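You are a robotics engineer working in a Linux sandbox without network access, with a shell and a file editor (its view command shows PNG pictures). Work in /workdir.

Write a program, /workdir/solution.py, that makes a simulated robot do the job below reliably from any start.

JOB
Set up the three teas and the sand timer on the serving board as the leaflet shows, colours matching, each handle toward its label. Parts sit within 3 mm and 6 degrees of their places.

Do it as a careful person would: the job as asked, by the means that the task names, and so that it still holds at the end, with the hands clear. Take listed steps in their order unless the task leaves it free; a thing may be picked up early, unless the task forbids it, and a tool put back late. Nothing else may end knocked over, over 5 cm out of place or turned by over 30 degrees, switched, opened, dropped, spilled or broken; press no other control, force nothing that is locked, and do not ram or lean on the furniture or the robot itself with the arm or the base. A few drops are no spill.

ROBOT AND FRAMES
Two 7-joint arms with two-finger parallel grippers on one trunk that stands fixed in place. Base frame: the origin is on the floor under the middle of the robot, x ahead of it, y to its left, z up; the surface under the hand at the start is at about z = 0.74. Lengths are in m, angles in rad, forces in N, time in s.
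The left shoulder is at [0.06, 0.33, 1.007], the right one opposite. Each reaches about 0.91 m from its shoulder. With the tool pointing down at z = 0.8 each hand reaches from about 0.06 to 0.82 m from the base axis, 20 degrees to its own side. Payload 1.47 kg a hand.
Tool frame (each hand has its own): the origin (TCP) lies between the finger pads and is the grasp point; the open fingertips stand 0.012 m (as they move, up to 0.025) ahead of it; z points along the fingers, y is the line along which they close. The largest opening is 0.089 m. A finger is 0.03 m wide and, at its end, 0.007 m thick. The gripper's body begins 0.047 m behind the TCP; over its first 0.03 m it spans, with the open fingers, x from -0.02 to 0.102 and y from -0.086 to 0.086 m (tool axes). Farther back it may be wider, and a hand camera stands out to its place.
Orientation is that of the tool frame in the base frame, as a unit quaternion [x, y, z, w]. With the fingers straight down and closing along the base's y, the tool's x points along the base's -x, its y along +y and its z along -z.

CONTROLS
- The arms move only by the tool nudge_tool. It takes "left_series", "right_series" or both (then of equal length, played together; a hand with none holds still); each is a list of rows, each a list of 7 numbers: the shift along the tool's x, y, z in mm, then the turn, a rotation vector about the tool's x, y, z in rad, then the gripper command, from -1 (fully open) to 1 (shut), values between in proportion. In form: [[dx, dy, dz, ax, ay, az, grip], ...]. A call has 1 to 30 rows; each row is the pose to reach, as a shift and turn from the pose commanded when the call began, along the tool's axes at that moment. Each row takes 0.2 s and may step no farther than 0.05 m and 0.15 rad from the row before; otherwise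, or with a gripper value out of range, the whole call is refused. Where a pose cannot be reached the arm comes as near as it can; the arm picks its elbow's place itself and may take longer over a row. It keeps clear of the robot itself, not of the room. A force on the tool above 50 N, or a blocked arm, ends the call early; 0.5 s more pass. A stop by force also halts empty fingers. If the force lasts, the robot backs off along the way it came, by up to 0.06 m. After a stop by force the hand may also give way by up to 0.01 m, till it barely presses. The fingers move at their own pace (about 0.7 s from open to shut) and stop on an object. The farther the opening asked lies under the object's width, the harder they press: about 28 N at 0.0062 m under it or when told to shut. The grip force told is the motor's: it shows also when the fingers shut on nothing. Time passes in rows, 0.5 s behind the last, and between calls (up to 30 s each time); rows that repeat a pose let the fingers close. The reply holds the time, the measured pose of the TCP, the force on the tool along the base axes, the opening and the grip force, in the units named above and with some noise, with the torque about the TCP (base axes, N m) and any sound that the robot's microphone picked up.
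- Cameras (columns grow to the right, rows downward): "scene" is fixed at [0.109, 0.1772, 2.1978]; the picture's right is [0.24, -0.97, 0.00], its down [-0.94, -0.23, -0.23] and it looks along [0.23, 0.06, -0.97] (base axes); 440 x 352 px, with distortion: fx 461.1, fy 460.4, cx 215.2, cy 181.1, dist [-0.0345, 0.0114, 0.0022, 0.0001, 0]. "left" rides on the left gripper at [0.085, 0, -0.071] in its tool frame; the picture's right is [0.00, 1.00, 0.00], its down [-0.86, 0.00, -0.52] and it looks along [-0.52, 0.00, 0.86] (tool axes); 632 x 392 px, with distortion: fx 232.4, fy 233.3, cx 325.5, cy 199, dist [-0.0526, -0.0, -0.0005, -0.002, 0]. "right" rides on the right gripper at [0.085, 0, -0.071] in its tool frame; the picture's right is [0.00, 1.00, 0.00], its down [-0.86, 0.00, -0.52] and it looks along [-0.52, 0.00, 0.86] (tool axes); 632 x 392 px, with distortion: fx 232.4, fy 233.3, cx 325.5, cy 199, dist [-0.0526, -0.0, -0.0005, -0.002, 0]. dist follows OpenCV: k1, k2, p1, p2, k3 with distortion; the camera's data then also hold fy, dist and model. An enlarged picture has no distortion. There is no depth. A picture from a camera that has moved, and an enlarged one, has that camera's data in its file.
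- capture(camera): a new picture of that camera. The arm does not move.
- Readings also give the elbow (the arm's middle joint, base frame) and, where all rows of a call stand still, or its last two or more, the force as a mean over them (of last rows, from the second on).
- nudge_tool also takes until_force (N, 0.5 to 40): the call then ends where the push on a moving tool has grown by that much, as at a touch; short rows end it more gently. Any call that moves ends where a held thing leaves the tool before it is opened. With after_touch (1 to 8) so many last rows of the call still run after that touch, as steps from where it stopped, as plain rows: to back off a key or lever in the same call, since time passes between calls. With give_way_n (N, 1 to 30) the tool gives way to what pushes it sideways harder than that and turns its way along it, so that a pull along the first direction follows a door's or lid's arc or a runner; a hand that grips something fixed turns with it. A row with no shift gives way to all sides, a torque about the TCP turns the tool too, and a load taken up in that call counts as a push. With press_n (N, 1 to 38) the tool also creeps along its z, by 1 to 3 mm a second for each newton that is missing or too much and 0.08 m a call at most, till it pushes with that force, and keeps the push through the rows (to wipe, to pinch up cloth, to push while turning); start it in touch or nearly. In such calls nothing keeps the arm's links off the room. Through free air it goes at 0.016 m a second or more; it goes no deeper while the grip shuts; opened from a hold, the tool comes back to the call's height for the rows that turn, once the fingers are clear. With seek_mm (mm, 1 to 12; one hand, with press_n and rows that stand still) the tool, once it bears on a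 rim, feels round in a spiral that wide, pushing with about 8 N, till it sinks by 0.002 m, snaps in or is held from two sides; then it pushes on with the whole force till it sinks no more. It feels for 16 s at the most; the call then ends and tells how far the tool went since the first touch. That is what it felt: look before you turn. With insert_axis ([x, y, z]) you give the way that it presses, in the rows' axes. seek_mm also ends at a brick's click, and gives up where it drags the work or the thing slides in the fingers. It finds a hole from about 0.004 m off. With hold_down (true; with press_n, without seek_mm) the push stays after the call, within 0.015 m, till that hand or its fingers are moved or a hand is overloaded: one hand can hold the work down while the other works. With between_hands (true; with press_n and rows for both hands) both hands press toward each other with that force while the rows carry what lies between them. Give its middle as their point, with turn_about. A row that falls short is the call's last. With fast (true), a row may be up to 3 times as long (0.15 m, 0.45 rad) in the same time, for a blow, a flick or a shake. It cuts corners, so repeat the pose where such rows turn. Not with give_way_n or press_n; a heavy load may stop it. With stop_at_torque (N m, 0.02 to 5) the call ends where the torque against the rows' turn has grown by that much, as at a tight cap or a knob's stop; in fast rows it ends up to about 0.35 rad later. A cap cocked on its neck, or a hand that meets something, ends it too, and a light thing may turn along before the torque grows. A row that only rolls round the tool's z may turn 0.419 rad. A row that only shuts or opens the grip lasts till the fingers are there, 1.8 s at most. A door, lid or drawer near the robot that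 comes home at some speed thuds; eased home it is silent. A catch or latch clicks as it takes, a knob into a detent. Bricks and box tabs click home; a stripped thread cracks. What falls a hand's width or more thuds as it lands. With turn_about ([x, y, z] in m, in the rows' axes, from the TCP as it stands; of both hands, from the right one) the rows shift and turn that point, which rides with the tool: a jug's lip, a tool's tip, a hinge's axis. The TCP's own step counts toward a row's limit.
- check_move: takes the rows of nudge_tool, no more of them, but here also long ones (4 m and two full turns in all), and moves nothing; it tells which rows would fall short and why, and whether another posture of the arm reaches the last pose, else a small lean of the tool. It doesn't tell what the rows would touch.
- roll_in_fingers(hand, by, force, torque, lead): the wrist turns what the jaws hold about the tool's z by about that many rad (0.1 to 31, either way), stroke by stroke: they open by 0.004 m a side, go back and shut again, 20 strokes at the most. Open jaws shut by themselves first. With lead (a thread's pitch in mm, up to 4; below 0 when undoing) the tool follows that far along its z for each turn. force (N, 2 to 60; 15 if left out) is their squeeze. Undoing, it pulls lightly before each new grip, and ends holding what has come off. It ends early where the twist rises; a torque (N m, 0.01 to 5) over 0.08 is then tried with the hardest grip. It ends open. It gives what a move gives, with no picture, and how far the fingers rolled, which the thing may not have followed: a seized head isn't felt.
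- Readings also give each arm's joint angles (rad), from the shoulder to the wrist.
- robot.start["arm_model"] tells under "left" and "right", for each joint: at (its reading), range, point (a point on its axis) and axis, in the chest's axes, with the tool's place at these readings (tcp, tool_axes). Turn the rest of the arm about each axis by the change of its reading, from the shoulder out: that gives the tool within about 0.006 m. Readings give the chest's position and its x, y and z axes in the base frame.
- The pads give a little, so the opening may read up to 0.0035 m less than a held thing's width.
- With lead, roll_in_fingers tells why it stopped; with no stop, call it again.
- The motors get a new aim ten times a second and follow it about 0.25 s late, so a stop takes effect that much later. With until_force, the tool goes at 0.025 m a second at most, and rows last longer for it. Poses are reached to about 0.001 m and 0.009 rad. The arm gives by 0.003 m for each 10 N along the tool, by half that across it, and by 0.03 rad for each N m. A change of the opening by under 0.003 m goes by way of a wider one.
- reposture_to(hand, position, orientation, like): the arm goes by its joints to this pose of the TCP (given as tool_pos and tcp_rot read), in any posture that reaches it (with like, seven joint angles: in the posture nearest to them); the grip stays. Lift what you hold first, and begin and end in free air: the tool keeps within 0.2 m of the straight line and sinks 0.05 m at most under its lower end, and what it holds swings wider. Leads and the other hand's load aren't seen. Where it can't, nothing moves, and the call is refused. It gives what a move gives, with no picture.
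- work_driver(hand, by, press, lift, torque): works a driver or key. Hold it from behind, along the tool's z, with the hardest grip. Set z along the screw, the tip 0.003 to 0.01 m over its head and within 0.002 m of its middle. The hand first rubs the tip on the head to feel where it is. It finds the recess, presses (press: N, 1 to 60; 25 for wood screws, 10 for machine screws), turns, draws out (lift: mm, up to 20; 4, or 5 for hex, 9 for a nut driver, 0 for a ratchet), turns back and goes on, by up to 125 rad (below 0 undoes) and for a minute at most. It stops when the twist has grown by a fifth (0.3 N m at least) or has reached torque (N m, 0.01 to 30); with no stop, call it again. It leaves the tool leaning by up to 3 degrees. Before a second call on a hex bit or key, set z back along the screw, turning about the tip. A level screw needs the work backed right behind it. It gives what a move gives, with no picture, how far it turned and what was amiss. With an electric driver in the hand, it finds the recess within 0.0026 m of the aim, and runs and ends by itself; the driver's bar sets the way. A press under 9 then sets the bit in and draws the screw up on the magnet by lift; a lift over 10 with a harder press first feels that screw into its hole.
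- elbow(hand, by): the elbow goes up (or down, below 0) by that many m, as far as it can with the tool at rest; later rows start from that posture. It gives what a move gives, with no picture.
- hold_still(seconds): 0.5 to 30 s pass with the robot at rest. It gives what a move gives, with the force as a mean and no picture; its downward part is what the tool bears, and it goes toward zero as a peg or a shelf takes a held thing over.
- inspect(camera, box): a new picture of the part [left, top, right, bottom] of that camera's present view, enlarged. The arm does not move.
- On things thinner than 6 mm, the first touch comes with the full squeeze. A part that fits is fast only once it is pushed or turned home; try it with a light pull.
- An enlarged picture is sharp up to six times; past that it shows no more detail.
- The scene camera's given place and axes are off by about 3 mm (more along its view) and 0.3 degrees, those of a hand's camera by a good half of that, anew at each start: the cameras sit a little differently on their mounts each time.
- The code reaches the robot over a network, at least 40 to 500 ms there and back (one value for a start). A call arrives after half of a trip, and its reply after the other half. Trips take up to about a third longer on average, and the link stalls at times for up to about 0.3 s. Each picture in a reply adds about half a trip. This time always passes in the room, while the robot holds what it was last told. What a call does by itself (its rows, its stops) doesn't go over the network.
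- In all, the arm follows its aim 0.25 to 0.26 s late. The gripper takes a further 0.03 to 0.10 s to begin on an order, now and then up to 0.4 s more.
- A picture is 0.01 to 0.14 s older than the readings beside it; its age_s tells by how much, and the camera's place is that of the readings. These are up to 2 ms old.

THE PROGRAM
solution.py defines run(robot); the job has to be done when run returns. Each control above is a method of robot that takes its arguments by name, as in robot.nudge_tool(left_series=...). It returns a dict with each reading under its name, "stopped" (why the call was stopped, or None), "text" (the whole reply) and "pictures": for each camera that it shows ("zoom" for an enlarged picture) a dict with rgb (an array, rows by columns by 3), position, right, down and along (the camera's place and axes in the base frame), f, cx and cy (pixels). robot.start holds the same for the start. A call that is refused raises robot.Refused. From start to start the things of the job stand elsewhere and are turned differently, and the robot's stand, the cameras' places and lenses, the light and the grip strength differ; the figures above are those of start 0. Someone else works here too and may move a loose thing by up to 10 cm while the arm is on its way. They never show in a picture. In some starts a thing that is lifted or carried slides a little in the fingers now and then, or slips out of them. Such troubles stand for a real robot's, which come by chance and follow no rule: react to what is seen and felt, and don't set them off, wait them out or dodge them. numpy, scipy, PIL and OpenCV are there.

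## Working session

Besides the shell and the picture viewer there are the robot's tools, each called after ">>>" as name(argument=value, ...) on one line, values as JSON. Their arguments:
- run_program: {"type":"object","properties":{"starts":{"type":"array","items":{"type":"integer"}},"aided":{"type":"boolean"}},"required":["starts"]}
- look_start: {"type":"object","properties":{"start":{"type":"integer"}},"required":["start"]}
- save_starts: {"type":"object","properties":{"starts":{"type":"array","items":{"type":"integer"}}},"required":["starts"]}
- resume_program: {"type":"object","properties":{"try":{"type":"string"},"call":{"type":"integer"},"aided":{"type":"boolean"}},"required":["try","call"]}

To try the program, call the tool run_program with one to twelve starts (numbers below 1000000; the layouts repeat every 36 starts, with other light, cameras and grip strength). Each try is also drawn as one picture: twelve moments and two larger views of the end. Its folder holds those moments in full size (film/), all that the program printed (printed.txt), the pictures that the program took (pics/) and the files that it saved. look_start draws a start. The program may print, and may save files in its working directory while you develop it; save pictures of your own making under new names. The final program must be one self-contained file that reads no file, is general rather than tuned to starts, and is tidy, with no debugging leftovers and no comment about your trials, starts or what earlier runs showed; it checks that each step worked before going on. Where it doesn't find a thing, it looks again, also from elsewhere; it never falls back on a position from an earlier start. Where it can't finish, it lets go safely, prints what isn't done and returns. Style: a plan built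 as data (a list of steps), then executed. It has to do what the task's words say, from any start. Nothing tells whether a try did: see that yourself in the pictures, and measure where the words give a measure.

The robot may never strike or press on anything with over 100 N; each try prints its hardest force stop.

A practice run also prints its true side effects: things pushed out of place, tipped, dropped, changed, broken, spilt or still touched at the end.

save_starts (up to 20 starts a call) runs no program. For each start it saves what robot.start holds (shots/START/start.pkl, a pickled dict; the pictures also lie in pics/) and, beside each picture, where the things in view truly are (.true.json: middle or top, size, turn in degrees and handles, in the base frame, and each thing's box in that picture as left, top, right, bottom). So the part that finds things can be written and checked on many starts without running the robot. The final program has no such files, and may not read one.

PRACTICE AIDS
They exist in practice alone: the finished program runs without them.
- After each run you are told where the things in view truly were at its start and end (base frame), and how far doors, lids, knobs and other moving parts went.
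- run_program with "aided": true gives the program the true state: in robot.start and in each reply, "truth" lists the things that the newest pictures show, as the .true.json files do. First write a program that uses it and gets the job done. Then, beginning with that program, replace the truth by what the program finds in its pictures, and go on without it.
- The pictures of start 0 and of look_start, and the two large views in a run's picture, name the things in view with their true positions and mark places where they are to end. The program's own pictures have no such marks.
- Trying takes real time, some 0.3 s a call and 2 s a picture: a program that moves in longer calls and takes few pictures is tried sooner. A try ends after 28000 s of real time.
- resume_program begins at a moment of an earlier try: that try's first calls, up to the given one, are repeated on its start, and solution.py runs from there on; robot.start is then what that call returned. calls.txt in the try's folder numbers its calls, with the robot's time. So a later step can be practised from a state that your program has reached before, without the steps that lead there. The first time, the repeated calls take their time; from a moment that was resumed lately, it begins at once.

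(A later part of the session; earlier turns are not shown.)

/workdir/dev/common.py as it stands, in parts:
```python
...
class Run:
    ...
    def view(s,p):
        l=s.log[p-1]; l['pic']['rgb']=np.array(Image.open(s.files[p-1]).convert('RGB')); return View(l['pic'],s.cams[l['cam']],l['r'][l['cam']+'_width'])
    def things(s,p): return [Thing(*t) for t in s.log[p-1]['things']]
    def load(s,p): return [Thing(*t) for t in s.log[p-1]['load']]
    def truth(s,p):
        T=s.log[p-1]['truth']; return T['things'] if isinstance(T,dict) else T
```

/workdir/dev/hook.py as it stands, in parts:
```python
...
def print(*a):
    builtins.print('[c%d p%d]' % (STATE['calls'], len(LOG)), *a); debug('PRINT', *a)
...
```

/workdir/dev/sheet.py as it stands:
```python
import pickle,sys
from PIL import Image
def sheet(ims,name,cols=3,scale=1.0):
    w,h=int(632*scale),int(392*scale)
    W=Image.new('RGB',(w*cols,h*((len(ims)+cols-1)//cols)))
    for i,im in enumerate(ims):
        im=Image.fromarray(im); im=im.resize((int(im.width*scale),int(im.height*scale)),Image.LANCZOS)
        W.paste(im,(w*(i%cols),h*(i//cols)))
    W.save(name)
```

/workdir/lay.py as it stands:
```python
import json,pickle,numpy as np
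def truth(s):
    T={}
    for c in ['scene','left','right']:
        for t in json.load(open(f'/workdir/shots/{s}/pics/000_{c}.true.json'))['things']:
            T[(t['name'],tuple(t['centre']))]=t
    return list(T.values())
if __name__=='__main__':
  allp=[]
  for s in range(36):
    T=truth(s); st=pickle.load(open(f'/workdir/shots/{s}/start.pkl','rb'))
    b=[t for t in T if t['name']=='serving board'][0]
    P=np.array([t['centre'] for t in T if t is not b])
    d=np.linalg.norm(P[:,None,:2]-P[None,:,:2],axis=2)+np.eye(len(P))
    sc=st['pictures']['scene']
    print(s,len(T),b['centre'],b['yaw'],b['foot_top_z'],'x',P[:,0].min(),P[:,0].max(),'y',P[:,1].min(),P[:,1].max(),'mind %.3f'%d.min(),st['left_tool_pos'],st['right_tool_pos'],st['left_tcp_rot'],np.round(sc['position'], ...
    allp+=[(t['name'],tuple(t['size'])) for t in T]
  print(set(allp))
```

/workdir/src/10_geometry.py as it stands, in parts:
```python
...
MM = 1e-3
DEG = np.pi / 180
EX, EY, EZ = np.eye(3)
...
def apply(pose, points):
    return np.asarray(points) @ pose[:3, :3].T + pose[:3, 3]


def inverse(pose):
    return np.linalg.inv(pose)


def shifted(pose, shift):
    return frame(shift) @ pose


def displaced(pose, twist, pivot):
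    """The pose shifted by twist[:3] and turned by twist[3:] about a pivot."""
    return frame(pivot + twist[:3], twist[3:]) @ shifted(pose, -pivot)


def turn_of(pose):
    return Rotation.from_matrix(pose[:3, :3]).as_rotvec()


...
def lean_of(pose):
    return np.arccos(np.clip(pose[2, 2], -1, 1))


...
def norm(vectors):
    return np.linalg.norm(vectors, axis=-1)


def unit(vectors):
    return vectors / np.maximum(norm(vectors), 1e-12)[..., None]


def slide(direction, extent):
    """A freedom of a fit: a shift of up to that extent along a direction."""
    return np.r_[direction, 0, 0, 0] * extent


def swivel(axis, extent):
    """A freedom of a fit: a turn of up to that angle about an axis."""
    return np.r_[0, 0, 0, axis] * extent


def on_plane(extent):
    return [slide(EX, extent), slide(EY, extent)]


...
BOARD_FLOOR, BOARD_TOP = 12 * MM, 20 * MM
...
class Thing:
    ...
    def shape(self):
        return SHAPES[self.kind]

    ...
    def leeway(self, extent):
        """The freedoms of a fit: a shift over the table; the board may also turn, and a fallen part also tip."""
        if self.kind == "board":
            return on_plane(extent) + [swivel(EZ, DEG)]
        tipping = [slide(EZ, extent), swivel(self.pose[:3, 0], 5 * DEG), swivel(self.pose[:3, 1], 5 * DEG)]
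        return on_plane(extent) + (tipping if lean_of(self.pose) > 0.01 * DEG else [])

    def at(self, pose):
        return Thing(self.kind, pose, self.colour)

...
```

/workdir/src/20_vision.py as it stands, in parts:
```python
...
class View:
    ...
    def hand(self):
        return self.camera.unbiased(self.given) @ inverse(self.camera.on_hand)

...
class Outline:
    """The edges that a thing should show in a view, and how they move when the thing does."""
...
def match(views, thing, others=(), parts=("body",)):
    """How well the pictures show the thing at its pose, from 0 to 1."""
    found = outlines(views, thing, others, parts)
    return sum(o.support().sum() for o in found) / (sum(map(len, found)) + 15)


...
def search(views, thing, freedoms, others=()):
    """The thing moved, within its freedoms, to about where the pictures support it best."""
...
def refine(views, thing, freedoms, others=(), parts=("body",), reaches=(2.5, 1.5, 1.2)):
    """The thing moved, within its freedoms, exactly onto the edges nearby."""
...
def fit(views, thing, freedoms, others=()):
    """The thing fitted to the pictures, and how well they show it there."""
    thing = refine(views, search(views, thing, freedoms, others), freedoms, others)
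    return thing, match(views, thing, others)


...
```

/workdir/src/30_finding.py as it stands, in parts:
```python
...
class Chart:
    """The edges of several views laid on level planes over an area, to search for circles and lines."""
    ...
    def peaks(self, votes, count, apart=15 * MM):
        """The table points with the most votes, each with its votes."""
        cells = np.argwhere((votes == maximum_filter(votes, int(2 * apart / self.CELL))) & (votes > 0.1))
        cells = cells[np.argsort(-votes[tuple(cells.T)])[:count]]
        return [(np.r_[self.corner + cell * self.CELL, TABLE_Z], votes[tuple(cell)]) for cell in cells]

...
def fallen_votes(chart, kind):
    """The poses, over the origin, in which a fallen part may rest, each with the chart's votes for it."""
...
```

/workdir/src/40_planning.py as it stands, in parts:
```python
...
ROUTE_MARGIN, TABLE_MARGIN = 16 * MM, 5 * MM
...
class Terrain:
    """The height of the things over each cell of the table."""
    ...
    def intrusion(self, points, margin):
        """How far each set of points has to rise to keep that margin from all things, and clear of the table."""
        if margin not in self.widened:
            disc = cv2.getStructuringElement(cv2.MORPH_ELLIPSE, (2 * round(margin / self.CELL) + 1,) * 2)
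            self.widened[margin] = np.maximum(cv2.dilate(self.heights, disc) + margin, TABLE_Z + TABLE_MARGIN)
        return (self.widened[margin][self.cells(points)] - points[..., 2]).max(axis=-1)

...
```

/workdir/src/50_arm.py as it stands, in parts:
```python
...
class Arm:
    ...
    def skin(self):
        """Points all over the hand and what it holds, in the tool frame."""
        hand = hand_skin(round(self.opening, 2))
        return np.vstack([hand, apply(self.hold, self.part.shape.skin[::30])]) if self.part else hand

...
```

```bash
cd /workdir && cat dev/inject.py dev/inj1.py dev/hook.py && grep -n "does not go in" -B60 -A40 runs/020_start54/debug.txt | cut -c1-200
```

```text
INJ = {'todo': None}
def _slip(table, arm, mode, rng):
    start = arm.aim
    if mode == 'tip':
        a = (48 * DEG - abs(tilt_of(start))) * (-1 if polar(start, arm.side)[3] ** 2 < 2 and tilt_of(start) < .2 else np.sign(tilt_of(start) + 1e-3))
        arm.follow([start @ frame(turn=EY * a)])
        arm.follow([shifted(arm.aim, -EZ * min(.085, arm.load.foot[2] - .77))], .02, until_force=3)
    rows = arm.series([arm.aim] * 6)
    for row in rows[arm.side + '_series']: row[6] = 1 - 2 * (arm.opening + .006) / MAX_OPENING
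    arm.robot.nudge_tool(**rows)
    part, arm.part = arm.part, None; g = arm.grip; arm.grip = rows[arm.side + '_series'][0][6]
    arm.follow([shifted(arm.aim, EZ * (start[2, 3] - arm.aim[2, 3])), start]); arm.part = part
    debug('INJECT', mode, part); arm.set_opening(0)
_take, _seat = Table.take, Table.find_seat
def _todo(table):
    if INJ['todo'] is None:
        INJ['rng'] = rng = np.random.default_rng(int(table.board.foot[0] * 1e3))
        INJ['todo'] = list(INJECTIONS)
    return INJ['todo']
def take(self, transfer):
    arm = _take(self, transfer); key = (str(arm.part), 'tip')
    if key in _todo(self): _todo(self).remove(key); _slip(self, arm, 'tip', INJ['rng'])
    return arm
def find_seat(self, arm, step, turn):
    key = (str(arm.part), 'board')
    if key in _todo(self):
        _todo(self).remove(key); rng = INJ['rng']
        spot = apply(self.board.pose, (rng.uniform(-.1, .15), rng.choice([-.04, -.03]), 0))
        hand = self.goal(step).pose @ turn @ inverse(arm.hold)
        self.travel(arm, self.near_hover(arm, shifted(hand, (spot - self.goal(step).foot) * (1, 1, 0))))
        _slip(self, arm, 'drop', rng)
    return _seat(self, arm, step, turn)
Table.take, Table.find_seat = take, find_seat
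INJECTIONS = [('glass', 'tip'), ('green strainer', 'tip'), ('timer', 'tip')]


import pickle, time, traceback, builtins
np.set_printoptions(suppress=True, linewidth=200, precision=2)
LOG, LINES, STATE = [], [], {'calls': 0, 'truth': None, 'clock': 0}
def fmt(a):
    if isinstance(a, np.ndarray) and a.size <= 3 and np.abs(a).max() < 1 and np.abs(a).max() > .7: return np.array2string(a, precision=3)
    return str(a)
def debug(*a, level=1):
    LINES.append('%s[c%d p%d t%.0f] ' % (' ' if level > 1 else '', STATE['calls'], len(LOG), STATE['clock']) + ' '.join(map(fmt, a)))
def print(*a):
    builtins.print('[c%d p%d]' % (STATE['calls'], len(LOG)), *a); debug('PRINT', *a)
NAMES = {'holder': 'glass holder', 'glass': 'tea glass', 'timer': 'sand timer', 'board': 'serving board'}
def note_truth(tag, part):
    T = STATE['truth']
    if not T: return
    T = T['things'] if isinstance(T, dict) else T
    name = NAMES.get(part.kind) or f"{part.colour} strainer" + (' lid' if part.kind == 'lid' else '')
    c = apply(part.pose, [0, -.0153 * (part.kind == 'holder'), part.shape.height / 2])
    T = [t for t in T if t['name'] == name]
    if T:
        t = min(T, key=lambda t: norm(t['centre'] - c))
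        debug('      truth', tag, 'est-true', (c - t['centre']) / MM, 'tilt', t['tilt'], 'yaw %.1f' % (wrap(yaw_of(part.pose) - t['yaw'] * DEG) / DEG) if part.kind == 'holder' else '')
class Spy:
    def __init__(s, robot): s.robot = robot; s.start = robot.start; s.Refused = robot.Refused; s.last = robot.start
    def __getattr__(s, name):
        def call(**kw):
            r = getattr(s.robot, name)(**kw); STATE['calls'] += 1
            if 'clock' in r: STATE['clock'] = r['clock']
            if 'left_tool_pos' in r: s.last = r
            if r.get('pictures'):
                STATE['truth'] = r.get('truth'); pic = dict(list(r['pictures'].values())[0]); pic.pop('rgb')
                LOG.append(dict(cam=kw.get('camera'), call=STATE['calls'], pic=pic, truth=r.get('truth'), r={k: v for k, v in s.last.items() if k.startswith(('left', 'right'))},
                                things=[(t.kind, t.pose.copy(), t.colour) for t in STATE['table'].things if t] if 'table' in STATE else [],
                                load=[(a.part.kind, a.pose @ a.hold, a.part.colour) for a in STATE['table'].arms.values() if a.part] if 'table' in STATE else []))
            for k in ('sound', 'sounds'):
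                if r.get(k): debug('SOUND', r[k])
            if name == 'nudge_tool' and any(w in r['text'] for w in ('thud', 'left the', 'slip', 'click', 'crack')): debug('TEXT', [l for l in r['text'].split('\n') if not l.startswith(('left_', 'right_', 'clock', 'chest'))])
            return r
        return call
_init = Table.__init__
def _spy_init(self, robot): _init(self, robot); STATE['table'] = self
Table.__init__ = _spy_init
_run = run
def run(robot):
    t0 = time.process_time()
    try: _run(Spy(robot))
    except Exception: print(traceback.format_exc()[-400:]); debug(traceback.format_exc())
    finally:
        debug('cpu', time.process_time() - t0)
        open('debug.txt', 'w').write('\n'.join(LINES) + '\n')
        pickle.dump(dict(log=LOG, mounts={s: a.camera.mount for s, a in STATE['table'].arms.items()}), open('log.pkl', 'wb'))
108- [c274 p50 t460]       pink strainer moved [ 0.12 -0.55] score 0.76 share 1.00
109- [c276 p51 t462]       glass moved [-0.744  0.078] score 0.78 share 1.00
110-[c276 p51 t462]       truth pre-grasp est-true [-0.06 -0.    0.  ] tilt 0 
111-[c278 p51 t467]    gripped 0.0566 pose err [ 0.46  0.5  -0.05]
112-[c280 p52 t470]    in hand w 0.0566 [0.27 0.46 0.  ] pitch 0.1 0.76
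113-[c280 p52 t470]       truth in hand est-true [ 0.11 -0.02 -0.36] tilt 0 
114- [c283 p53 t473]       board moved [-0.61 -0.1 ] score 0.76 share 0.50
115- [c283 p53 t473]       holder moved [ 1.17 -0.09] score 0.67 share 1.00
116-[c287 p54 t477]    in hand w 0.0566 [ 0.11 -0.01 -0.01] pitch 0.0 0.69
117-[c287 p54 t477]       truth in hand est-true [ 0.04 -0.03  0.02] tilt 0 
118- [c287 p54 t477]       holder moved [-0.25  0.24] score 0.63 share 0.83
119-[c288 p54 t479]    entry err [ 1.02 -1.04 49.09]
120-[c290 p54 t486]    touch [ 0.52  0.06 -0.01] stop
121- [c293 p55 t490]       glass moved [-0.06  0.54] score 0.64 share 0.74
122-[c294 p55 t491]    seated True vs ring [0.46 0.6  0.  ] turn 0.0
123-[c294 p55 t491]       truth seated est-true [0.704 0.379 0.   ] tilt 0 
124-[c294 p55 t491] glass on ring 3 left cost 1.3 tilt 45 [0.353 0.508 0.763]
125- [c301 p56 t500]       green strainer moved [0.48 2.31] score 0.64 share 1.00
126- [c301 p56 t500]       glass moved [1.11 1.02] score 0.80 share 1.00
127- [c303 p57 t504]       glass moved [ 0.47 -0.05] score 0.74 share 1.00
128-[c303 p57 t504]       truth pre-grasp est-true [-0.27 -0.55 -0.06] tilt 88 
129-[c305 p57 t510]    gripped 0.0572 pose err [-0.16 -0.19  0.2 ]
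130-[c307 p58 t512]    in hand w 0.0572 [-0.43  0.37 -2.46] pitch 0.8 0.65
131-[c307 p58 t512]       truth in hand est-true [-1.09 -1.12  7.26] tilt 77 
132- [c316 p59 t523]       board moved [1.07 0.57] score 0.72 share 0.24
133-[c316 p59 t523]       holder moved [0. 0.] score 0.00 share 0.00
134- [c320 p60 t528]       board moved [-0.782 -0.642] score 0.70 share 0.27
135-[c320 p60 t528]       holder moved [-0.59  0.48] score 0.47 share 0.08
136-[c324 p61 t532]    in hand w 0.0572 [-0.02  0.07 -0.25] pitch 0.0 0.66
137-[c324 p61 t532]       truth in hand est-true [-6.86 -2.91 -1.5 ] tilt 10 
138-[c325 p61 t534]    entry err [ 1.2   0.14 49.21]
139-[c326 p61 t536]    touch [ 0.43 -0.14 43.21] stop
140-[c328 p62 t537]    in hand w 0.0572 [ 0.07 -0.12 -0.1 ] pitch 0.0 0.66
141-[c328 p62 t537]       truth in hand est-true [-6.7  -3.7  -2.23] tilt 10 
142-[c329 p62 t539]    entry err [ 0.48  0.55 50.07]
143-[c330 p62 t542]    touch [ 0.78  0.45 43.17] stop
144-[c332 p63 t543]    in hand w 0.0572 [ 0.13 -0.   -0.07] pitch 0.0 0.65
145-[c332 p63 t543]       truth in hand est-true [-6.72 -3.02 -2.13] tilt 10 
146-[c333 p63 t545]    entry err [-0.37 -1.01 50.08]
147-[c334 p63 t547]    touch [-1.47 -1.11 42.98] stop
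148-[c336 p64 t549]    in hand w 0.0569 [0.923 0.118 0.062] pitch 0.0 0.69
149-[c336 p64 t549]       truth in hand est-true [-5.7  -2.62 -1.79] tilt 9 
150-[c337 p64 t551]    entry err [ 0.02  1.58 49.11]
151-[c338 p64 t553]    touch [ 0.65  0.66 42.88] stop
152-[c340 p65 t554]    in hand w 0.0569 [ 0.08 -0.12  0.04] pitch 0.0 0.68
153-[c340 p65 t554]       truth in hand est-true [-6.28 -2.58 -2.43] tilt 9 
154-[c341 p65 t557]    entry err [ 0.25 -0.   50.17]
155-[c342 p65 t559]    touch [ 0.08 -1.19 43.07] stop
156-[c344 p66 t560]    in hand w 0.0569 [-0.02  0.12  0.  ] pitch 0.0 0.72
157-[c344 p66 t560]       truth in hand est-true [-6.62 -3.22 -1.83] tilt 9 
158-[c345 p66 t563]    entry err [-0.26  0.68 49.53]
159-[c346 p66 t565]    touch [ 0.64 -0.17 43.43] stop
160-[c348 p67 t566]    in hand w 0.0569 [ 0.07 -0.08  0.05] pitch 0.0 0.68
161-[c348 p67 t566]       truth in hand est-true [-5.72 -3.21 -2.19] tilt 9 
162-[c349 p67 t569]    entry err [-0.82  0.91 48.76]
163-[c350 p67 t571]    touch [-0.69  0.62 43.26] stop
164-[c352 p68 t572]    in hand w 0.0569 [-0.01  0.06  0.05] pitch 0.0 0.70
165-[c352 p68 t572]       truth in hand est-true [-5.51 -2.95 -1.45] tilt 9 
166-[c353 p68 t574]    entry err [-0.07  0.31 49.91]
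167-[c354 p68 t576]    touch [ 0.1   0.05 42.71] stop
168:[c354 p68 t576] PRINT glass on ring 3: the glass does not go in
169-[c363 p70 t588]    in hand w 0.0569 [ 0.02 -0.04  0.14] pitch 0.0 0.72
170-[c363 p70 t588]       truth in hand est-true [ 0.31 -6.18 -1.82] tilt 9 
171-[c365 p70 t596]    entry err [-0.72 -0.72  9.85]
172-[c367 p70 t600]    touch [-0.42 -0.62  1.45] stop
173-[c372 p70 t612] glass on ring 3 left cost 0.0 tilt 0 [0.344 0.472 0.74 ]
174-[c378 p71 t618]       glass moved [-0.55  4.7 ] score 0.12 share 1.00
175-[c384 p73 t624]    missing [('glass', None)]
176-[c384 p73 t624] PRINT glass on ring 3: the glass is not where it was
177-[c388 p73 t630] glass on ring 3 left cost 0.0 tilt 0 [0.343 0.487 0.74 ]
178- [c394 p74 t637]       glass moved [-0.19  0.25] score 0.78 share 1.00
179- [c396 p75 t638]       glass moved [-0.41 -0.63] score 0.80 share 1.00
180-[c396 p75 t638]       truth pre-grasp est-true [ 0.14 -0.12  0.  ] tilt 0 
181-[c398 p75 t643]    gripped 0.0571 pose err [ 0.46  0.02 -0.35]
182-[c400 p76 t646]    in hand w 0.0571 [ 0.09  0.08 -0.33] pitch 0.2 0.80
183-[c400 p76 t646]       truth in hand est-true [ 0.08 -0.63 -0.53] tilt 0 
184- [c406 p77 t654]       board moved [1.04 0.69] score 0.80 share 0.52
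185- [c406 p77 t654]       holder moved [-0.154 -0.934] score 0.76 share 1.00
186-[c410 p78 t658]    in hand w 0.0571 [0.02 0.02 0.09] pitch -0.0 0.66
187-[c410 p78 t658]       truth in hand est-true [ 0.12 -0.26 -0.13] tilt 0 
188- [c410 p78 t658]       holder moved [-0.24  0.14] score 0.64 share 0.84
189-[c411 p78 t660]    entry err [-0.23  0.38 50.07]
190-[c413 p78 t667]    touch [ 0.56 -1.    0.07] stop
191-[c415 p78 t670]    touch [-0.722  0.78   0.069] stop
192-[c417 p78 t673]    touch [ 0.21  0.41 -0.03] stop
193- [c420 p79 t677]       glass moved [-0.734  0.344] score 0.61 share 0.74
194-[c421 p79 t678]    seated True vs ring [-0.52   0.756  0.   ] turn 0.0
195-[c421 p79 t678]       truth seated est-true [-0.13  0.12  0.  ] tilt 0 
196-[c421 p79 t678] black strainer on ring 1 left cost 0.7 tilt 20 [ 0.504 -0.293  0.74 ]
197- [c425 p80 t684]       black strainer moved [ 0.218 -0.815] score 0.77 share 1.00
198- [c427 p81 t687]       black strainer moved [-0.48  0.52] score 0.60 share 1.00
199-[c427 p81 t687]       truth pre-grasp est-true [-0.52  0.43  0.5 ] tilt 0 
200-[c429 p81 t691]    gripped 0.0505 pose err [-0.53  0.06  0.65]
201-[c431 p82 t694]    in hand w 0.0505 [ 0.5  -0.08 -0.3 ] pitch 0.2 0.59
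202-[c431 p82 t694]       truth in hand est-true [-0.33  0.41 -0.46] tilt 0 
203- [c436 p83 t701]       board moved [-0.845  0.222] score 0.77 share 0.40
204- [c436 p83 t701]       glass moved [-0.577 -0.776] score 0.73 share 0.55
205-[c440 p84 t704]    in hand w 0.0505 [ 0.03  0.01 -0.07] pitch 0.0 0.61
206-[c440 p84 t704]       truth in hand est-true [-0.22 -0.03 -0.31] tilt 0 
207- [c440 p84 t704]       glass moved [-0.41 -0.18] score 0.51 share 0.39
208-[c441 p84 t707]    entry err [ 0.54  0.31 47.33]
```

```bash
cd /workdir && cat dev/common.py dev/show.py dev/summ.py dev/judge.py; cat runs/020_start54/printed.txt
```

```text
import os,sys,glob,pickle,json,time
sys.path.insert(0,'/workdir')
exec(''.join(open(f).read() for f in sorted(glob.glob('/workdir/src/*.py'))))
from lay import truth
from sheet import sheet
np.set_printoptions(suppress=True,linewidth=170,precision=4)
KIND={'glass holder':'holder','tea glass':'glass','sand timer':'timer','serving board':'board','tea leaflet':'leaflet'}
def as_thing(t):
    n=t['name']; k=KIND.get(n,'lid' if 'lid' in n else 'strainer'); a=np.radians(t['yaw'])
    p=np.array([*t['centre'][:2],t['foot_top_z'][0]]); T=upright(p,a)
    if k=='holder': T=T@frame([0,.0153,0])
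    if k=='leaflet': T=T@frame([0,-.0965,0])
    return Thing(k,T,n.split()[0] if k in('lid','strainer') else None)
def true_things(s): return [as_thing(t) for t in truth(s%36)]
def log_hand(l): c=l['cam']; return frame(l['r'][c+'_tool_pos'],Rotation.from_quat(l['r'][c+'_tcp_rot']).as_rotvec())
def draw(view,things,others=(),s=1,gain=1.5):
    im=cv2.resize(np.clip(view.rgb*gain,0,255).astype('u1'),None,fx=s,fy=s,interpolation=cv2.INTER_CUBIC)
    for t in things:
        o=Outline(view,t,[x for x in others if x is not t],('body','handle') if t.kind=='holder' else ('body',))
        for p in o.pixels: cv2.circle(im,tuple(np.round(((p+.5)*s-.5)*16).astype(int)),10,(0,255,255),-1,cv2.LINE_AA,4)
    return im
from PIL import Image
class Run:
    def __init__(s,d):
        d=sorted(glob.glob(f'/workdir/runs/{d}*'))[0]; P=pickle.load(open(d+'/log.pkl','rb')); s.log=P['log']; s.mounts={k:v.copy() for k,v in P['mounts'].items()}; s.dir=d
        s.files=[f for f in sorted(glob.glob(d+'/pics/*.png'),key=lambda f:int(f.split('/')[-1].split('_')[0])) if '/000_' not in f]
        assert len(s.files)==len(s.log),(len(s.files),len(s.log))
        s.cams={k:Camera() for k in s.mounts}
        for l in s.log: s.cams[l['cam']].compare(given_pose(l['pic']),log_hand(l))
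        if os.path.exists(d+'/mounts.pkl'): s.mounts=pickle.load(open(d+'/mounts.pkl','rb'))
        for k in s.cams: s.cams[k].mount=s.mounts[k]
    def view(s,p):
        l=s.log[p-1]; l['pic']['rgb']=np.array(Image.open(s.files[p-1]).convert('RGB')); return View(l['pic'],s.cams[l['cam']],l['r'][l['cam']+'_width'])
    def things(s,p): return [Thing(*t) for t in s.log[p-1]['things']]
    def load(s,p): return [Thing(*t) for t in s.log[p-1]['load']]
    def truth(s,p):
        T=s.log[p-1]['truth']; return T['things'] if isinstance(T,dict) else T
from common import *
def show(items,path='/workdir/v/a.png',cols=2,gain=1.2):
    ims=[]
    for R,p,mark in items:
        v=R.view(p); T=R.things(p); L=R.load(p)
        im=draw(v,(L+[t for t in T if t and t.kind in mark]) if mark is not None else [],[t for t in T+L if t],gain=gain)
        ims.append(cv2.resize(im,(632,392)))
    while len(ims)%cols: ims.append(ims[0]*0)
    Image.fromarray(np.vstack([np.hstack(ims[i:i+cols]) for i in range(0,len(ims),cols)])).save(path)
if __name__=='__main__':
    R=Run(sys.argv[1]); show([(R,int(a.rstrip('m')),('holder','glass','strainer','lid','timer','board') if a.endswith('m') else None) for a in sys.argv[2:]])
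import sys,re,glob
import numpy as np
def vec(l,after):
    m=re.search(re.escape(after)+r'\s*\[([^\]]*)\]',l); return np.array(m.group(1).split(),float)
def f(v): return '('+' '.join('%.1f'%x for x in v)+')'
for d in sorted(sum([glob.glob(f'/workdir/runs/{a}*') for a in sys.argv[1:] if not a.startswith('-')],[])):
    print('==',d.split('/')[-1]); cur=None; flag=False; rows=[]
    def flush():
        global cur,flag
        if cur and (flag or '-a' in sys.argv): print(cur)
        cur=None; flag=False
    for l in open(d+'/debug.txt'):
        if l.startswith(' ') or not l.startswith('['): 
            if not l.startswith(' ') or 'File' in l: print(l.rstrip()[:160])
            continue
        tag,b=l.rstrip().split('] ',1); b=b.strip(); tag=tag[1:]
        if ' cost ' in b: flush(); cur=tag.rsplit(' ',1)[0]+' '+re.sub(r' \[.*','',b).replace(' on ring ',' ').replace('cost ','c').replace('tilt ','t'); flag=b.startswith('relay') and '-r' in sys.argv
        elif cur is None and b.startswith(('mount','found 15')): pass
        elif b.startswith('in hand'):
            v=vec(b,b.split('[')[0]); p,sc=map(float,b.split('pitch')[1].split()); cur+=' H%s p%.0f s%.2f'%(f(v),p,sc); flag|=np.linalg.norm(v)>1.6 or abs(p)>1.5 or sc<.42
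        elif b.startswith('truth in hand'):
            v=vec(b,'est-true')
            if np.linalg.norm(v)>1.5 or 'tilt 0' not in b or ('yaw' in b and abs(float(b.split('yaw')[1]))>1.5): cur+=' !T%s %s'%(f(v),b.split('] ')[-1].strip()); flag=True
        elif b.startswith('truth'):
            v=vec(b,'est-true')
            if np.linalg.norm(v[:2])>1.2 or ('yaw' in b and abs(float(b.split('yaw')[1]))>1.5): cur+=' !%s%s %s'%(b.split()[1],f(v),b.split('] ')[-1].strip()); flag=True
        elif b.startswith('entry'): v=vec(b,'err'); cur+=' E'+f(v[:2]); flag|=np.linalg.norm(v[:2])>1.5
        elif b.startswith('touch'): v=vec(b,'touch'); cur+=' T'+f(v)+('' if 'stop' in b else 'NOSTOP'); flag|=abs(v[2])>1.5 or 'stop' not in b
        elif b.startswith('seated'): v=vec(b,'ring'); t=float(b.split('turn')[1]); cur+=' S'+f(v[:2])+(' %.1fdeg'%t if t else '')+(' UNSEEN' if 'False' in b else ''); flag|=np.linalg.norm(v)>1.7 or t>2
        elif b.startswith('handle'):
            a,sc=map(float,b.split()[1:])
            if abs(a)>2 or sc<.33: cur+=' h%.0f/%.2f'%(a,sc); flag|=abs(a)>2
        elif b.startswith('gripped'): pass
        elif b.startswith('final'):
            if float(b.split()[-1])<.5: print('   ',b)
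        elif b.startswith(('cpu','seek board')): pass
        elif ' moved ' in b and float(b.split('score')[1].split()[0])>.43: pass
        elif cur is None: print(tag,b[:200])
        else: cur+='\n     '+tag+' '+b[:230]+'\n    '; flag|=not b.startswith('cpu')
    flush()
import sys,glob,pickle,numpy as np
def rot(a): a=np.radians(a); return np.array([[np.cos(a),-np.sin(a)],[np.sin(a),np.cos(a)]])
RINGS=np.array([(-125,16),(-30,16),(65,16),(143,16)])*1e-3
def judge(T):
    b=[t for t in T if t['name']=='serving board'][0]; rings=b['centre'][:2]+RINGS@rot(b['yaw']).T
    worst=0; wa=0; n=0; bad=[]
    for t in T:
        nm=t['name']
        if nm in('serving board','tea leaflet'): continue
        c=np.array(t['centre'][:2]); z={'glass holder':.784,'tea glass':.817,'sand timer':.79}.get(nm,.886 if 'lid' in nm else .85)
        if nm=='glass holder': c=c+rot(t['yaw'])@[0,.0153]; wa=max(wa,abs((t['yaw']-b['yaw']+180)%360-180))
        want={'black':[0],'green':[1],'pink':[2],'sand':[3]}.get(nm.split()[0],[0,1,2])
        e=np.linalg.norm(rings[want]-c,axis=1).min()*1e3; n+=1; worst=max(worst,e)
        if e>2.3 or abs(t['centre'][2]-z)>.0015 or t.get('tilt',0)>2: bad.append('%s %.1f z%.3f'%(nm,e,t['centre'][2]))
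    return 'n=%d worst %.1f mm, %.0f deg %s'%(n,worst,wa,bad or '')
if __name__=='__main__':
  for d in sorted(sum([glob.glob(f'/workdir/runs/{a}*') for a in sys.argv[1:]],[])):
    L=pickle.load(open(d+'/log.pkl','rb'))['log']; T=L[-1]['truth']; T=T['things'] if isinstance(T,dict) else T
    try: print(d.split('/')[-1],judge(T))
    except Exception as e: print(d,'?',e)
[c228 p41] glass on ring 1: the glass slipped out of the fingers
[c354 p68] glass on ring 3: the glass does not go in
[c384 p73] glass on ring 3: the glass is not where it was
[c464 p88] green strainer on ring 2: the green strainer slipped out of the fingers
[c653 p123] timer on ring 4: the timer slipped out of the fingers
[c686 p129] timer on ring 4: the timer is not under the hand
[c690 p129] timer on ring 4: the timer is out of reach
[c694 p129] timer on ring 4: the timer is out of reach
[c698 p129] timer on ring 4: the timer is out of reach
[c702 p129] timer on ring 4: the timer is out of reach
[c706 p129] not done: timer on ring 4
```

```bash
cd /workdir && grep -n "slipped\|TEXT\|SOUND" runs/01[5-7]*/debug.txt | cut -c1-260; for r in $(grep -l slipped runs/01[5-7]*/debug.txt); do echo $r; grep -B8 -A8 "slipped" $r | cut -c1-200; done
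```

```text
runs/017_start38/debug.txt:220:[c446 p80 t734] PRINT black lid on ring 1: the black lid slipped out of the fingers
runs/017_start54/debug.txt:172:[c407 p73 t639] TEXT ["right joints allow a turn about the tool's z of: [3.491, -3.316]", 'stopped in row 9 (right hand): the held thing left the tool; the commanded pose is now the measured one']
runs/017_start38/debug.txt
 [c432 p77 t714]       black lid moved [ 1.23 -0.36] score 0.72 share 1.00
 [c434 p78 t718]       black lid moved [-0.43 -0.26] score 0.66 share 0.90
[c434 p78 t718]       truth pre-grasp est-true [-0.06 -0.16  0.5 ] tilt 0 
[c436 p78 t723]    gripped 0.0148 pose err [-0.14  0.26  0.17]
[c438 p79 t726]    in hand w 0.0148 [-0.08 -0.1  -0.02] pitch -0.2 0.63
[c438 p79 t726]       truth in hand est-true [-0.41 -0.46  0.1 ] tilt 0 
 [c442 p80 t729]       board moved [0.52 0.05] score 0.72 share 0.46
 [c442 p80 t729]       black strainer moved [ 0.27 -0.13] score 0.77 share 0.79
[c446 p80 t734] PRINT black lid on ring 1: the black lid slipped out of the fingers
[c454 p82 t743]    seek [('lid', 'black')] [0.566 0.292 0.898] [array([0.57, 0.39, 0.74])]
[c456 p82 t746] black lid on ring 1 left cost 0.1 tilt 0 [0.565 0.389 0.74 ]
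 [c465 p83 t757]       pink lid moved [-0.3  -0.34] score 0.71 share 0.97
 [c465 p83 t757]       black lid moved [-0.205  0.769] score 0.69 share 1.00
 [c467 p84 t762]       black lid moved [ 0.67 -0.51] score 0.63 share 0.88
[c467 p84 t762]       truth pre-grasp est-true [-0.11  0.28  0.5 ] tilt 0 
[c469 p84 t766]    gripped 0.0147 pose err [ 0.21  0.22 -0.13]
[c471 p85 t769]    in hand w 0.0147 [ 0.26 -0.11  0.06] pitch -0.0 0.57
```

```bash
cd /workdir/dev && python show.py 020_start43 105 106m && cp ../v/a.png ../v/b.png && python show.py 020_start54 124 125 126m 127m 128 129 && grep -n "INJECT.*timer" -A30 ../runs/020_start54/debug.txt | cut -c1-200;  grep -n "INJECT.*timer" -A30 ../runs/020_start43/debug.txt | cut -c1-200
```

```text
322:[c652 p123 t1047] INJECT tip timer
323-[c653 p123 t1049] PRINT timer on ring 4: the timer slipped out of the fingers
324-[c664 p125 t1059]    missing [('timer', None)]
325-[c664 p125 t1059]    fallen timer [0.514 0.005 0.787] lean 7
326-[c664 p125 t1059]       truth fallen est-true [168.91  48.57  31.23] tilt 90 
327-[c666 p125 t1070] timer on ring 4 left cost 0.1 tilt 0 [0.518 0.006 0.75 ]
328-[c673 p126 t1083]       timer moved [4.66 0.21] score 0.44 share 1.00
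329-[c675 p127 t1085]       timer moved [0.92 1.51] score 0.30 share 1.00
330-[c686 p129 t1098]    missing [('timer', None)]
331-[c686 p129 t1098]    fallen timer [0.533 0.017 0.77 ] lean 97
332-[c686 p129 t1098]       truth fallen est-true [188.05  61.1   14.03] tilt 90 
333-[c686 p129 t1098] PRINT timer on ring 4: the timer is not under the hand
334-[c690 p129 t1112] PRINT timer on ring 4: the timer is out of reach
335-[c694 p129 t1119] PRINT timer on ring 4: the timer is out of reach
336-[c698 p129 t1126] PRINT timer on ring 4: the timer is out of reach
337-[c702 p129 t1132] PRINT timer on ring 4: the timer is out of reach
338-[c706 p129 t1139] PRINT not done: timer on ring 4
339-[c709 p129 t1141] cpu 152.64687005300001
265:[c500 p104 t811] INJECT tip timer
266-[c501 p104 t812] PRINT timer on ring 4: the timer slipped out of the fingers
267-[c509 p106 t820]    missing [('timer', None)]
268-[c509 p106 t820]    fallen timer [0.421 0.208 0.775] lean 95
269-[c509 p106 t820]       truth fallen est-true [80.44 -4.88 18.52] tilt 90 
270-[c511 p106 t831] timer on ring 4 right cost 1.3 tilt -35 [0.459 0.205 0.778]
271-[c520 p106 t845] SHORT right hand would fall short: row 4, 5 (row 4: the arm would meet the other arm; short by 0.029 m and 0.017 rad; no clear posture reaches the last pose from here; it does wit
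272-[c520 p106 t845] PRINT timer on ring 4: the right arm can't follow its route
273-[c524 p106 t853] timer on ring 4 right cost 1.3 tilt -35 [0.459 0.205 0.778]
274-[c531 p106 t865] SHORT right hand would fall short: row 4, 5 (row 4: the arm would meet the other arm; short by 0.028 m and 0.017 rad; no clear posture reaches the last pose from here; it does wit
275-[c531 p106 t865] PRINT timer on ring 4: the right arm can't follow its route
276-[c535 p106 t873] timer on ring 4 right cost 1.3 tilt -35 [0.459 0.205 0.778]
277-[c542 p106 t885] SHORT right hand would fall short: row 4, 5 (row 4: the arm would meet the other arm; short by 0.029 m and 0.017 rad; no clear posture reaches the last pose from here; it does wit
278-[c542 p106 t885] PRINT timer on ring 4: the right arm can't follow its route
279-[c546 p106 t894] timer on ring 4 right cost 1.3 tilt -35 [0.459 0.205 0.778]
280-[c553 p106 t906] SHORT right hand would fall short: row 4, 5 (row 4: the arm would meet the other arm; short by 0.029 m and 0.017 rad; no clear posture reaches the last pose from here; it does wit
281-[c553 p106 t906] PRINT timer on ring 4: the right arm can't follow its route
282-[c557 p106 t915] timer on ring 4 right cost 1.3 tilt -35 [0.459 0.205 0.778]
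283-[c564 p106 t927] SHORT right hand would fall short: row 4, 5 (row 4: the arm would meet the other arm; short by 0.028 m and 0.017 rad; no clear posture reaches the last pose from here; it does wit
284-[c564 p106 t927] PRINT timer on ring 4: the right arm can't follow its route
285-[c568 p106 t935] PRINT not done: timer on ring 4
286-[c572 p106 t938] cpu 123.827085432
```

View /workdir/v/a.png

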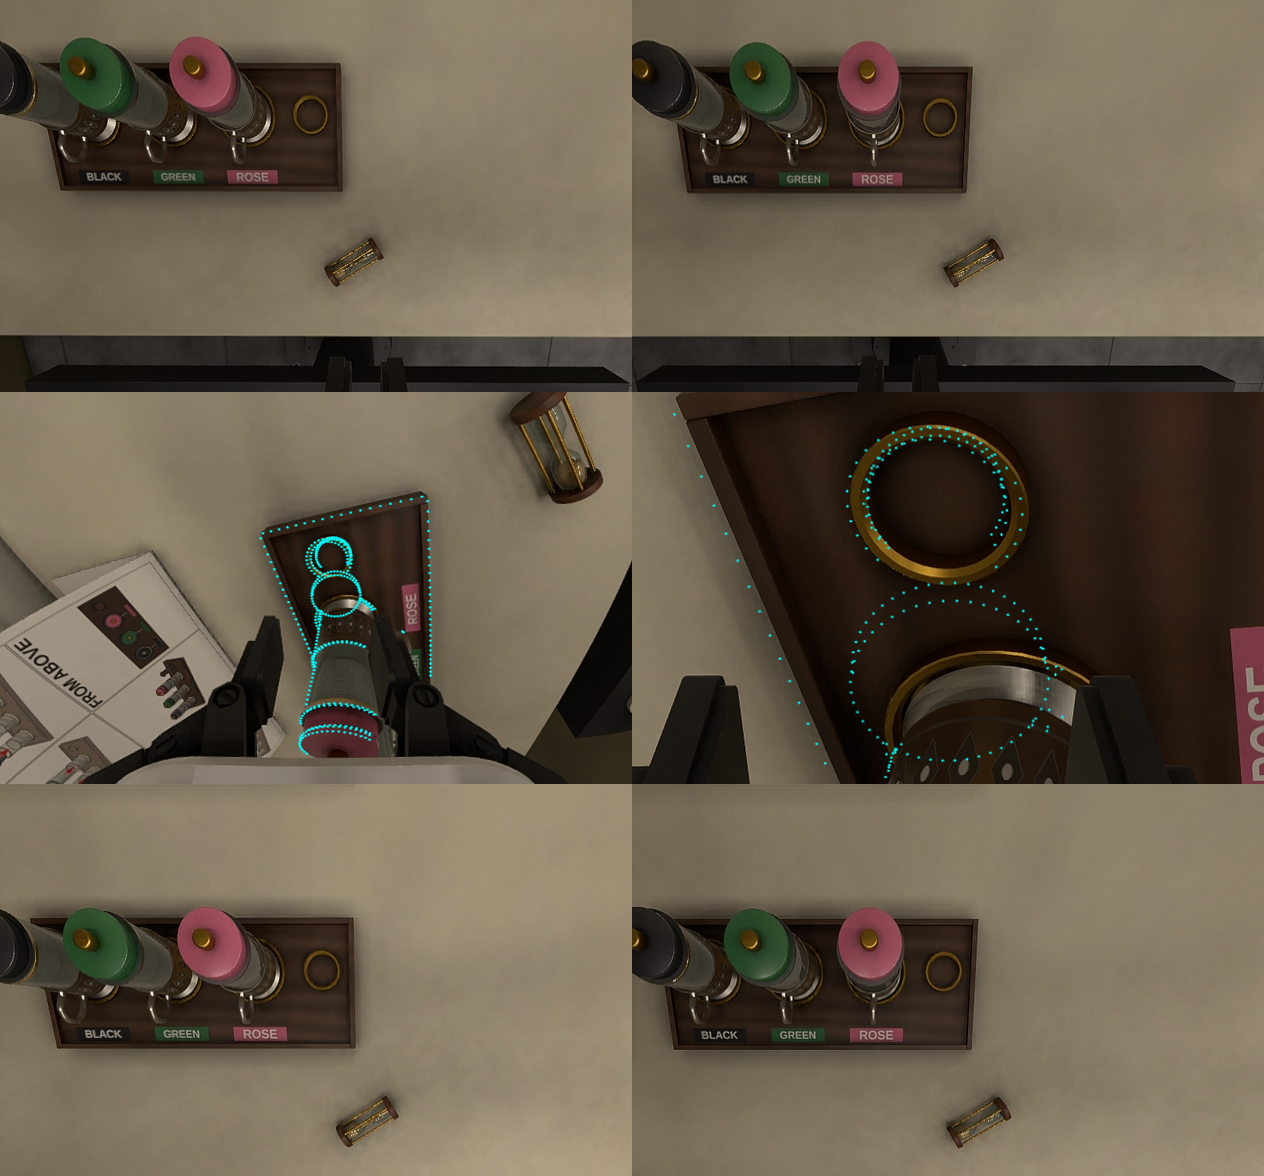

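View /workdir/v/b.png

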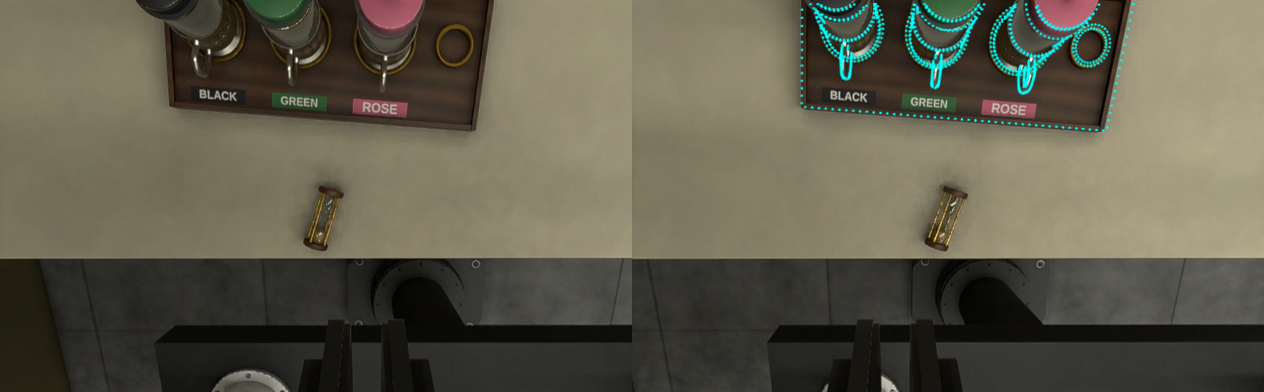

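```bash
cd /workdir/dev && export OMP_NUM_THREADS=1 && cat > t21.py <<'E'
from common import *
CASES=[('020_start43',(105,106),'timer',None),('020_start54',(124,125),'timer',None),('020_start54',(128,129),'timer',None),('020_start47',(41,42),'glass',None),('020_start47',(44,45),'glass',None),('020_start54',(42,43),'glass',None)]
NAMES = {'holder': 'glass holder', 'glass': 'tea glass', 'timer': 'sand timer'}
for r,ps,kind,col in CASES:
    R=Run(r); views=[R.view(p) for p in ps]; known=R.things(ps[1])
    T=[t for t in R.truth(ps[1]) if t['name']==NAMES[kind] and t['tilt']>30]; print(r,ps,T)
    c=np.array(T[0]['centre'])
    mid=np.mean([v.eye for v in views],0)+(.08,0,0)
    chart=Chart(views,mid[:2]+[[-.22],[.22]])
    terrain, guesses = Terrain(known), []
    for pose, votes in fallen_votes(chart, kind):
        for point, count in chart.peaks(votes, 8):
            guess = Thing(kind, shifted(pose, point), col)
            rise = terrain.intrusion(apply(guess.pose, guess.shape.skin[::20]), 0) - TABLE_MARGIN
            if rise < BOARD_TOP:
                guesses.append((count, rise,guess.at(shifted(guess.pose, EZ * max(rise, 0)))))
    out=[]
    for i,(cnt,rise,guess) in enumerate(sorted(guesses,key=lambda g:-g[0])[:40]):
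        g = search(views, guess, on_plane(12 * MM) + [swivel(EZ, 10 * DEG)], known)
        part, score = fit(views, g, g.leeway(5 * MM), known)
        out.append((score,i,cnt,rise,part))
    for score,i,cnt,rise,part in sorted(out,key=lambda o:-o[0])[:6]: print('  %.2f rank %d votes %.2f rise %.0f'%(score,i,cnt,rise/MM),((part.middle-c)/MM).round(1),'lean %.0f'%(lean_of(part.pose)/DEG))
    print('  near:',[(i,round(float(cnt),2),round(score,2)) for score,i,cnt,rise,part in out if norm(part.middle-c)<.02])
E
time python t21.py
```

```text
020_start43 (105, 106) [{'name': 'sand timer', 'centre': [0.341, 0.213, 0.756], 'size': [0.032, 0.032, 0.076], 'yaw': -109.0, 'tilt': 90, 'foot_top_z': [0.734, 0.778]}]
  0.50 rank 5 votes 0.30 rise 13 [80.5 -4.2 18.6] lean 95
  0.50 rank 21 votes 0.25 rise 15 [80.1 -5.1 20.8] lean 95
  0.50 rank 9 votes 0.29 rise 13 [80.4 -4.9 18.5] lean 95
  0.41 rank 16 votes 0.27 rise 14 [79.  -3.7 19.4] lean 90
  0.40 rank 2 votes 0.31 rise 15 [ 140.2 -149.1   14.7] lean 93
  0.40 rank 0 votes 0.31 rise 15 [ 139.7 -155.1   13.9] lean 93
  near: []
020_start54 (124, 125) [{'name': 'sand timer', 'centre': [0.345, -0.044, 0.756], 'size': [0.032, 0.032, 0.076], 'yaw': 32.0, 'tilt': 90, 'foot_top_z': [0.736, 0.776]}]
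  0.60 rank 30 votes 0.26 rise 15 [127.2 157.7  16.4] lean 94
  0.57 rank 19 votes 0.27 rise 15 [127.1 161.7  16.3] lean 93
  0.51 rank 0 votes 0.42 rise 15 [169.   48.3  31.1] lean 7
  0.47 rank 3 votes 0.31 rise 15 [126.8  46.8  15.6] lean 93
  0.46 rank 18 votes 0.27 rise 15 [123.8 171.4   8.6] lean 89
  0.44 rank 15 votes 0.28 rise 15 [123.3 169.2  13. ] lean 89
  near: []
020_start54 (128, 129) [{'name': 'sand timer', 'centre': [0.345, -0.044, 0.756], 'size': [0.032, 0.032, 0.076], 'yaw': 32.0, 'tilt': 90, 'foot_top_z': [0.736, 0.776]}]
  0.70 rank 34 votes 0.27 rise 15 [128.5 155.5  14.2] lean 90
  0.60 rank 21 votes 0.28 rise 15 [188.1  61.3  14. ] lean 98
  0.59 rank 0 votes 0.43 rise 15 [172.2  49.8  32.1] lean 7
  0.53 rank 1 votes 0.33 rise 15 [187.8  61.2  20.7] lean 96
  0.53 rank 4 votes 0.31 rise 15 [187.8  62.2  20.7] lean 96
  0.50 rank 17 votes 0.29 rise 15 [128.4  59.1  13.7] lean 89
  near: []
020_start47 (41, 42) [{'name': 'tea glass', 'centre': [0.429, -0.107, 0.767], 'size': [0.058, 0.058, 0.098], 'yaw': 44.0, 'tilt': 88, 'foot_top_z': [0.731, 0.803]}]
  0.46 rank 0 votes 0.43 rise 15 [ 77.  113.4  18.4] lean 93
  0.45 rank 14 votes 0.29 rise 15 [ 82.2 115.6  16.4] lean 94
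  0.43 rank 3 votes 0.39 rise 15 [ 77.3 123.8  18.7] lean 91
  0.42 rank 11 votes 0.30 rise 15 [103.   97.2  14.5] lean 88
  0.41 rank 38 votes 0.23 rise 15 [102.7 101.2  16.3] lean 88
  0.41 rank 33 votes 0.24 rise 15 [148.8 121.7  14.5] lean 87
  near: []
020_start47 (44, 45) [{'name': 'tea glass', 'centre': [0.429, -0.107, 0.767], 'size': [0.058, 0.058, 0.098], 'yaw': 44.0, 'tilt': 88, 'foot_top_z': [0.731, 0.803]}]
  0.58 rank 6 votes 0.35 rise 0 [ 0.1 -0.3  0.4] lean 88
  0.58 rank 23 votes 0.25 rise 0 [  4.5 316.7  -7.5] lean 84
  0.57 rank 15 votes 0.28 rise 0 [  3.9 212.3  -3.7] lean 84
  0.56 rank 1 votes 0.39 rise 0 [-1.7 -0.4 -3.3] lean 90
  0.53 rank 3 votes 0.37 rise 0 [-2.1  1.4  0.9] lean 88
  0.52 rank 11 votes 0.31 rise 0 [-0.3  1.7 -1.2] lean 89
  near: [(1, 0.39, np.float64(0.56)), (3, 0.37, np.float64(0.53)), (6, 0.35, np.float64(0.58)), (11, 0.31, np.float64(0.52))]
020_start54 (42, 43) [{'name': 'tea glass', 'centre': [0.397, 0.534, 0.767], 'size': [0.058, 0.058, 0.098], 'yaw': -61.0, 'tilt': 88, 'foot_top_z': [0.724, 0.81]}]
  0.68 rank 33 votes 0.20 rise 0 [-1.7 -1.5 -3.9] lean 88
  0.67 rank 0 votes 0.46 rise 0 [-1.8 -1.6 -2.1] lean 88
  0.65 rank 2 votes 0.36 rise 0 [ 1.3  0.2 -1.1] lean 87
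  0.65 rank 4 votes 0.32 rise 0 [ 1.3  0.2 -1.1] lean 87
  0.55 rank 5 votes 0.32 rise 0 [-0.  -0.2 -1. ] lean 88
  0.55 rank 6 votes 0.31 rise 0 [ 0.1 -0.4 -0.8] lean 88
  near: [(0, 0.46, np.float64(0.67)), (1, 0.42, np.float64(0.55)), (2, 0.36, np.float64(0.65)), (4, 0.32, np.float64(0.65)), (5, 0.32, np.float64(0.55)), (6, 0.31, np.float64(0.55)), (33, 0.2, np.float64(0.68))]
real	1m9.092s
user	1m8.934s
sys	0m2.904s
```

```bash
cd /workdir/dev && export OMP_NUM_THREADS=1 && python show.py 020_start54 56m 57m 58m 61m && cat > t22.py <<'E'
from common import *
R=Run('020_start54')
for p in (58,61,62,70):
    v=R.view(p); load=R.load(p)[0]; closing=v.hand[:3,1]
    def freedoms(along, sinking, pitching):
        return [slide(unit(np.cross(closing, EZ)), along), slide(closing, MM), slide(EZ, sinking), swivel(closing, pitching)]
    slight = freedoms(2 * MM, MM, DEG)
    for s in (slight[:2],freedoms(8*MM,8*MM,8*DEG),freedoms(18*MM,18*MM,18*DEG),freedoms(3*MM,3*MM,18*DEG)):
        f=refine([v], search([v], load, s), slight, reaches=(4, 3, 2, 1.5, 1.2))
        print(p,'%.2f'%match([v],f),'pitch %.1f'%(turn_of(f.pose@inverse(load.pose))@closing/DEG),(f.top-load.top)/MM,(f.foot-load.foot)/MM)
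    for a in (-12,-8,-4,0,4,8,12):
        g=load.at(displaced(load.pose,swivel(closing,a*DEG),v.hand[:3,3]+.01*v.hand[:3,2])); f=refine([v], search([v], g, slight[:3]), slight, reaches=(4, 3, 2, 1.5, 1.2))
        print('    ',a,'%.2f'%match([v],f),'pitch %.1f'%(turn_of(f.pose@inverse(load.pose))@closing/DEG),len(Outline(v,f)))
E
python t22.py
```

```text
58 0.45 pitch 0.0 [2.4499 1.8881 0.0833] [2.4502 1.8883 0.0709]
58 0.65 pitch 1.8 [-0.3746  0.3578 -1.1366] [-0.2411  0.4325 -4.2129]
58 0.65 pitch -4.9 [ 0.227   0.7932 -1.8461] [0.2853 0.8387 6.523 ]
58 0.73 pitch 10.3 [0.0864 0.709  0.0179] [  1.9767   1.8013 -17.4869]
     -12 0.55 pitch -11.9 88
     -8 0.60 pitch -8.0 87
     -4 0.65 pitch -4.0 88
     0 0.65 pitch 0.0 87
     4 0.67 pitch 4.1 87
     8 0.41 pitch 8.0 88
     12 0.29 pitch 12.0 87
61 0.59 pitch 0.0 [-0.1794  0.2093 -0.2039] [-0.1748  0.211  -0.2039]
61 0.67 pitch 3.4 [-0.3689  0.0308 -0.993 ] [ 5.0582  2.0025 -0.8231]
61 0.73 pitch 10.1 [-1.2199 -0.1753 -0.1181] [14.9284  5.6994  1.3991]
61 0.73 pitch 9.7 [-1.1735 -0.1585 -0.1814] [14.3045  5.4719  1.2114]
     -12 0.65 pitch -11.9 88
     -8 0.66 pitch -8.0 86
     -4 0.66 pitch -4.0 86
     0 0.66 pitch 0.0 86
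     4 0.68 pitch 4.0 86
     8 0.72 pitch 8.1 87
     12 0.71 pitch 11.9 88
62 0.67 pitch 0.0 [0.2701 0.1201 0.0538] [0.3069 0.1337 0.0539]
62 0.66 pitch -0.3 [0.3528 0.1059 0.2077] [-0.08   -0.054   0.2069]
62 0.72 pitch 9.6 [-0.8726 -0.2097  1.002 ] [14.4729  5.457   2.4451]
62 0.71 pitch 6.1 [-0.4471 -0.0929  0.4876] [9.3345 3.5196 1.087 ]
     -12 0.57 pitch -11.9 86
     -8 0.67 pitch -8.0 86
     -4 0.68 pitch -4.0 86
     0 0.66 pitch 0.0 86
     4 0.69 pitch 4.0 86
     8 0.72 pitch 8.0 86
     12 0.70 pitch 11.9 88
70 0.71 pitch 0.0 [-0.0852  0.0314  0.056 ] [-0.0852  0.0595  0.056 ]
70 0.71 pitch -1.0 [-0.072   0.1508  0.0835] [-0.0702 -1.5665  0.0997]
70 0.71 pitch -1.1 [-0.069   0.1551  0.067 ] [-0.0669 -1.7831  0.0874]
70 0.76 pitch 8.2 [-0.1384 -0.9807  0.4174] [-0.1559 13.0422  1.4167]
     -12 0.53 pitch -12.0 88
     -8 0.70 pitch -7.9 88
     -4 0.69 pitch -4.0 88
     0 0.71 pitch 0.0 88
     4 0.73 pitch 4.0 88
     8 0.76 pitch 8.0 88
     12 0.73 pitch 11.9 88
```

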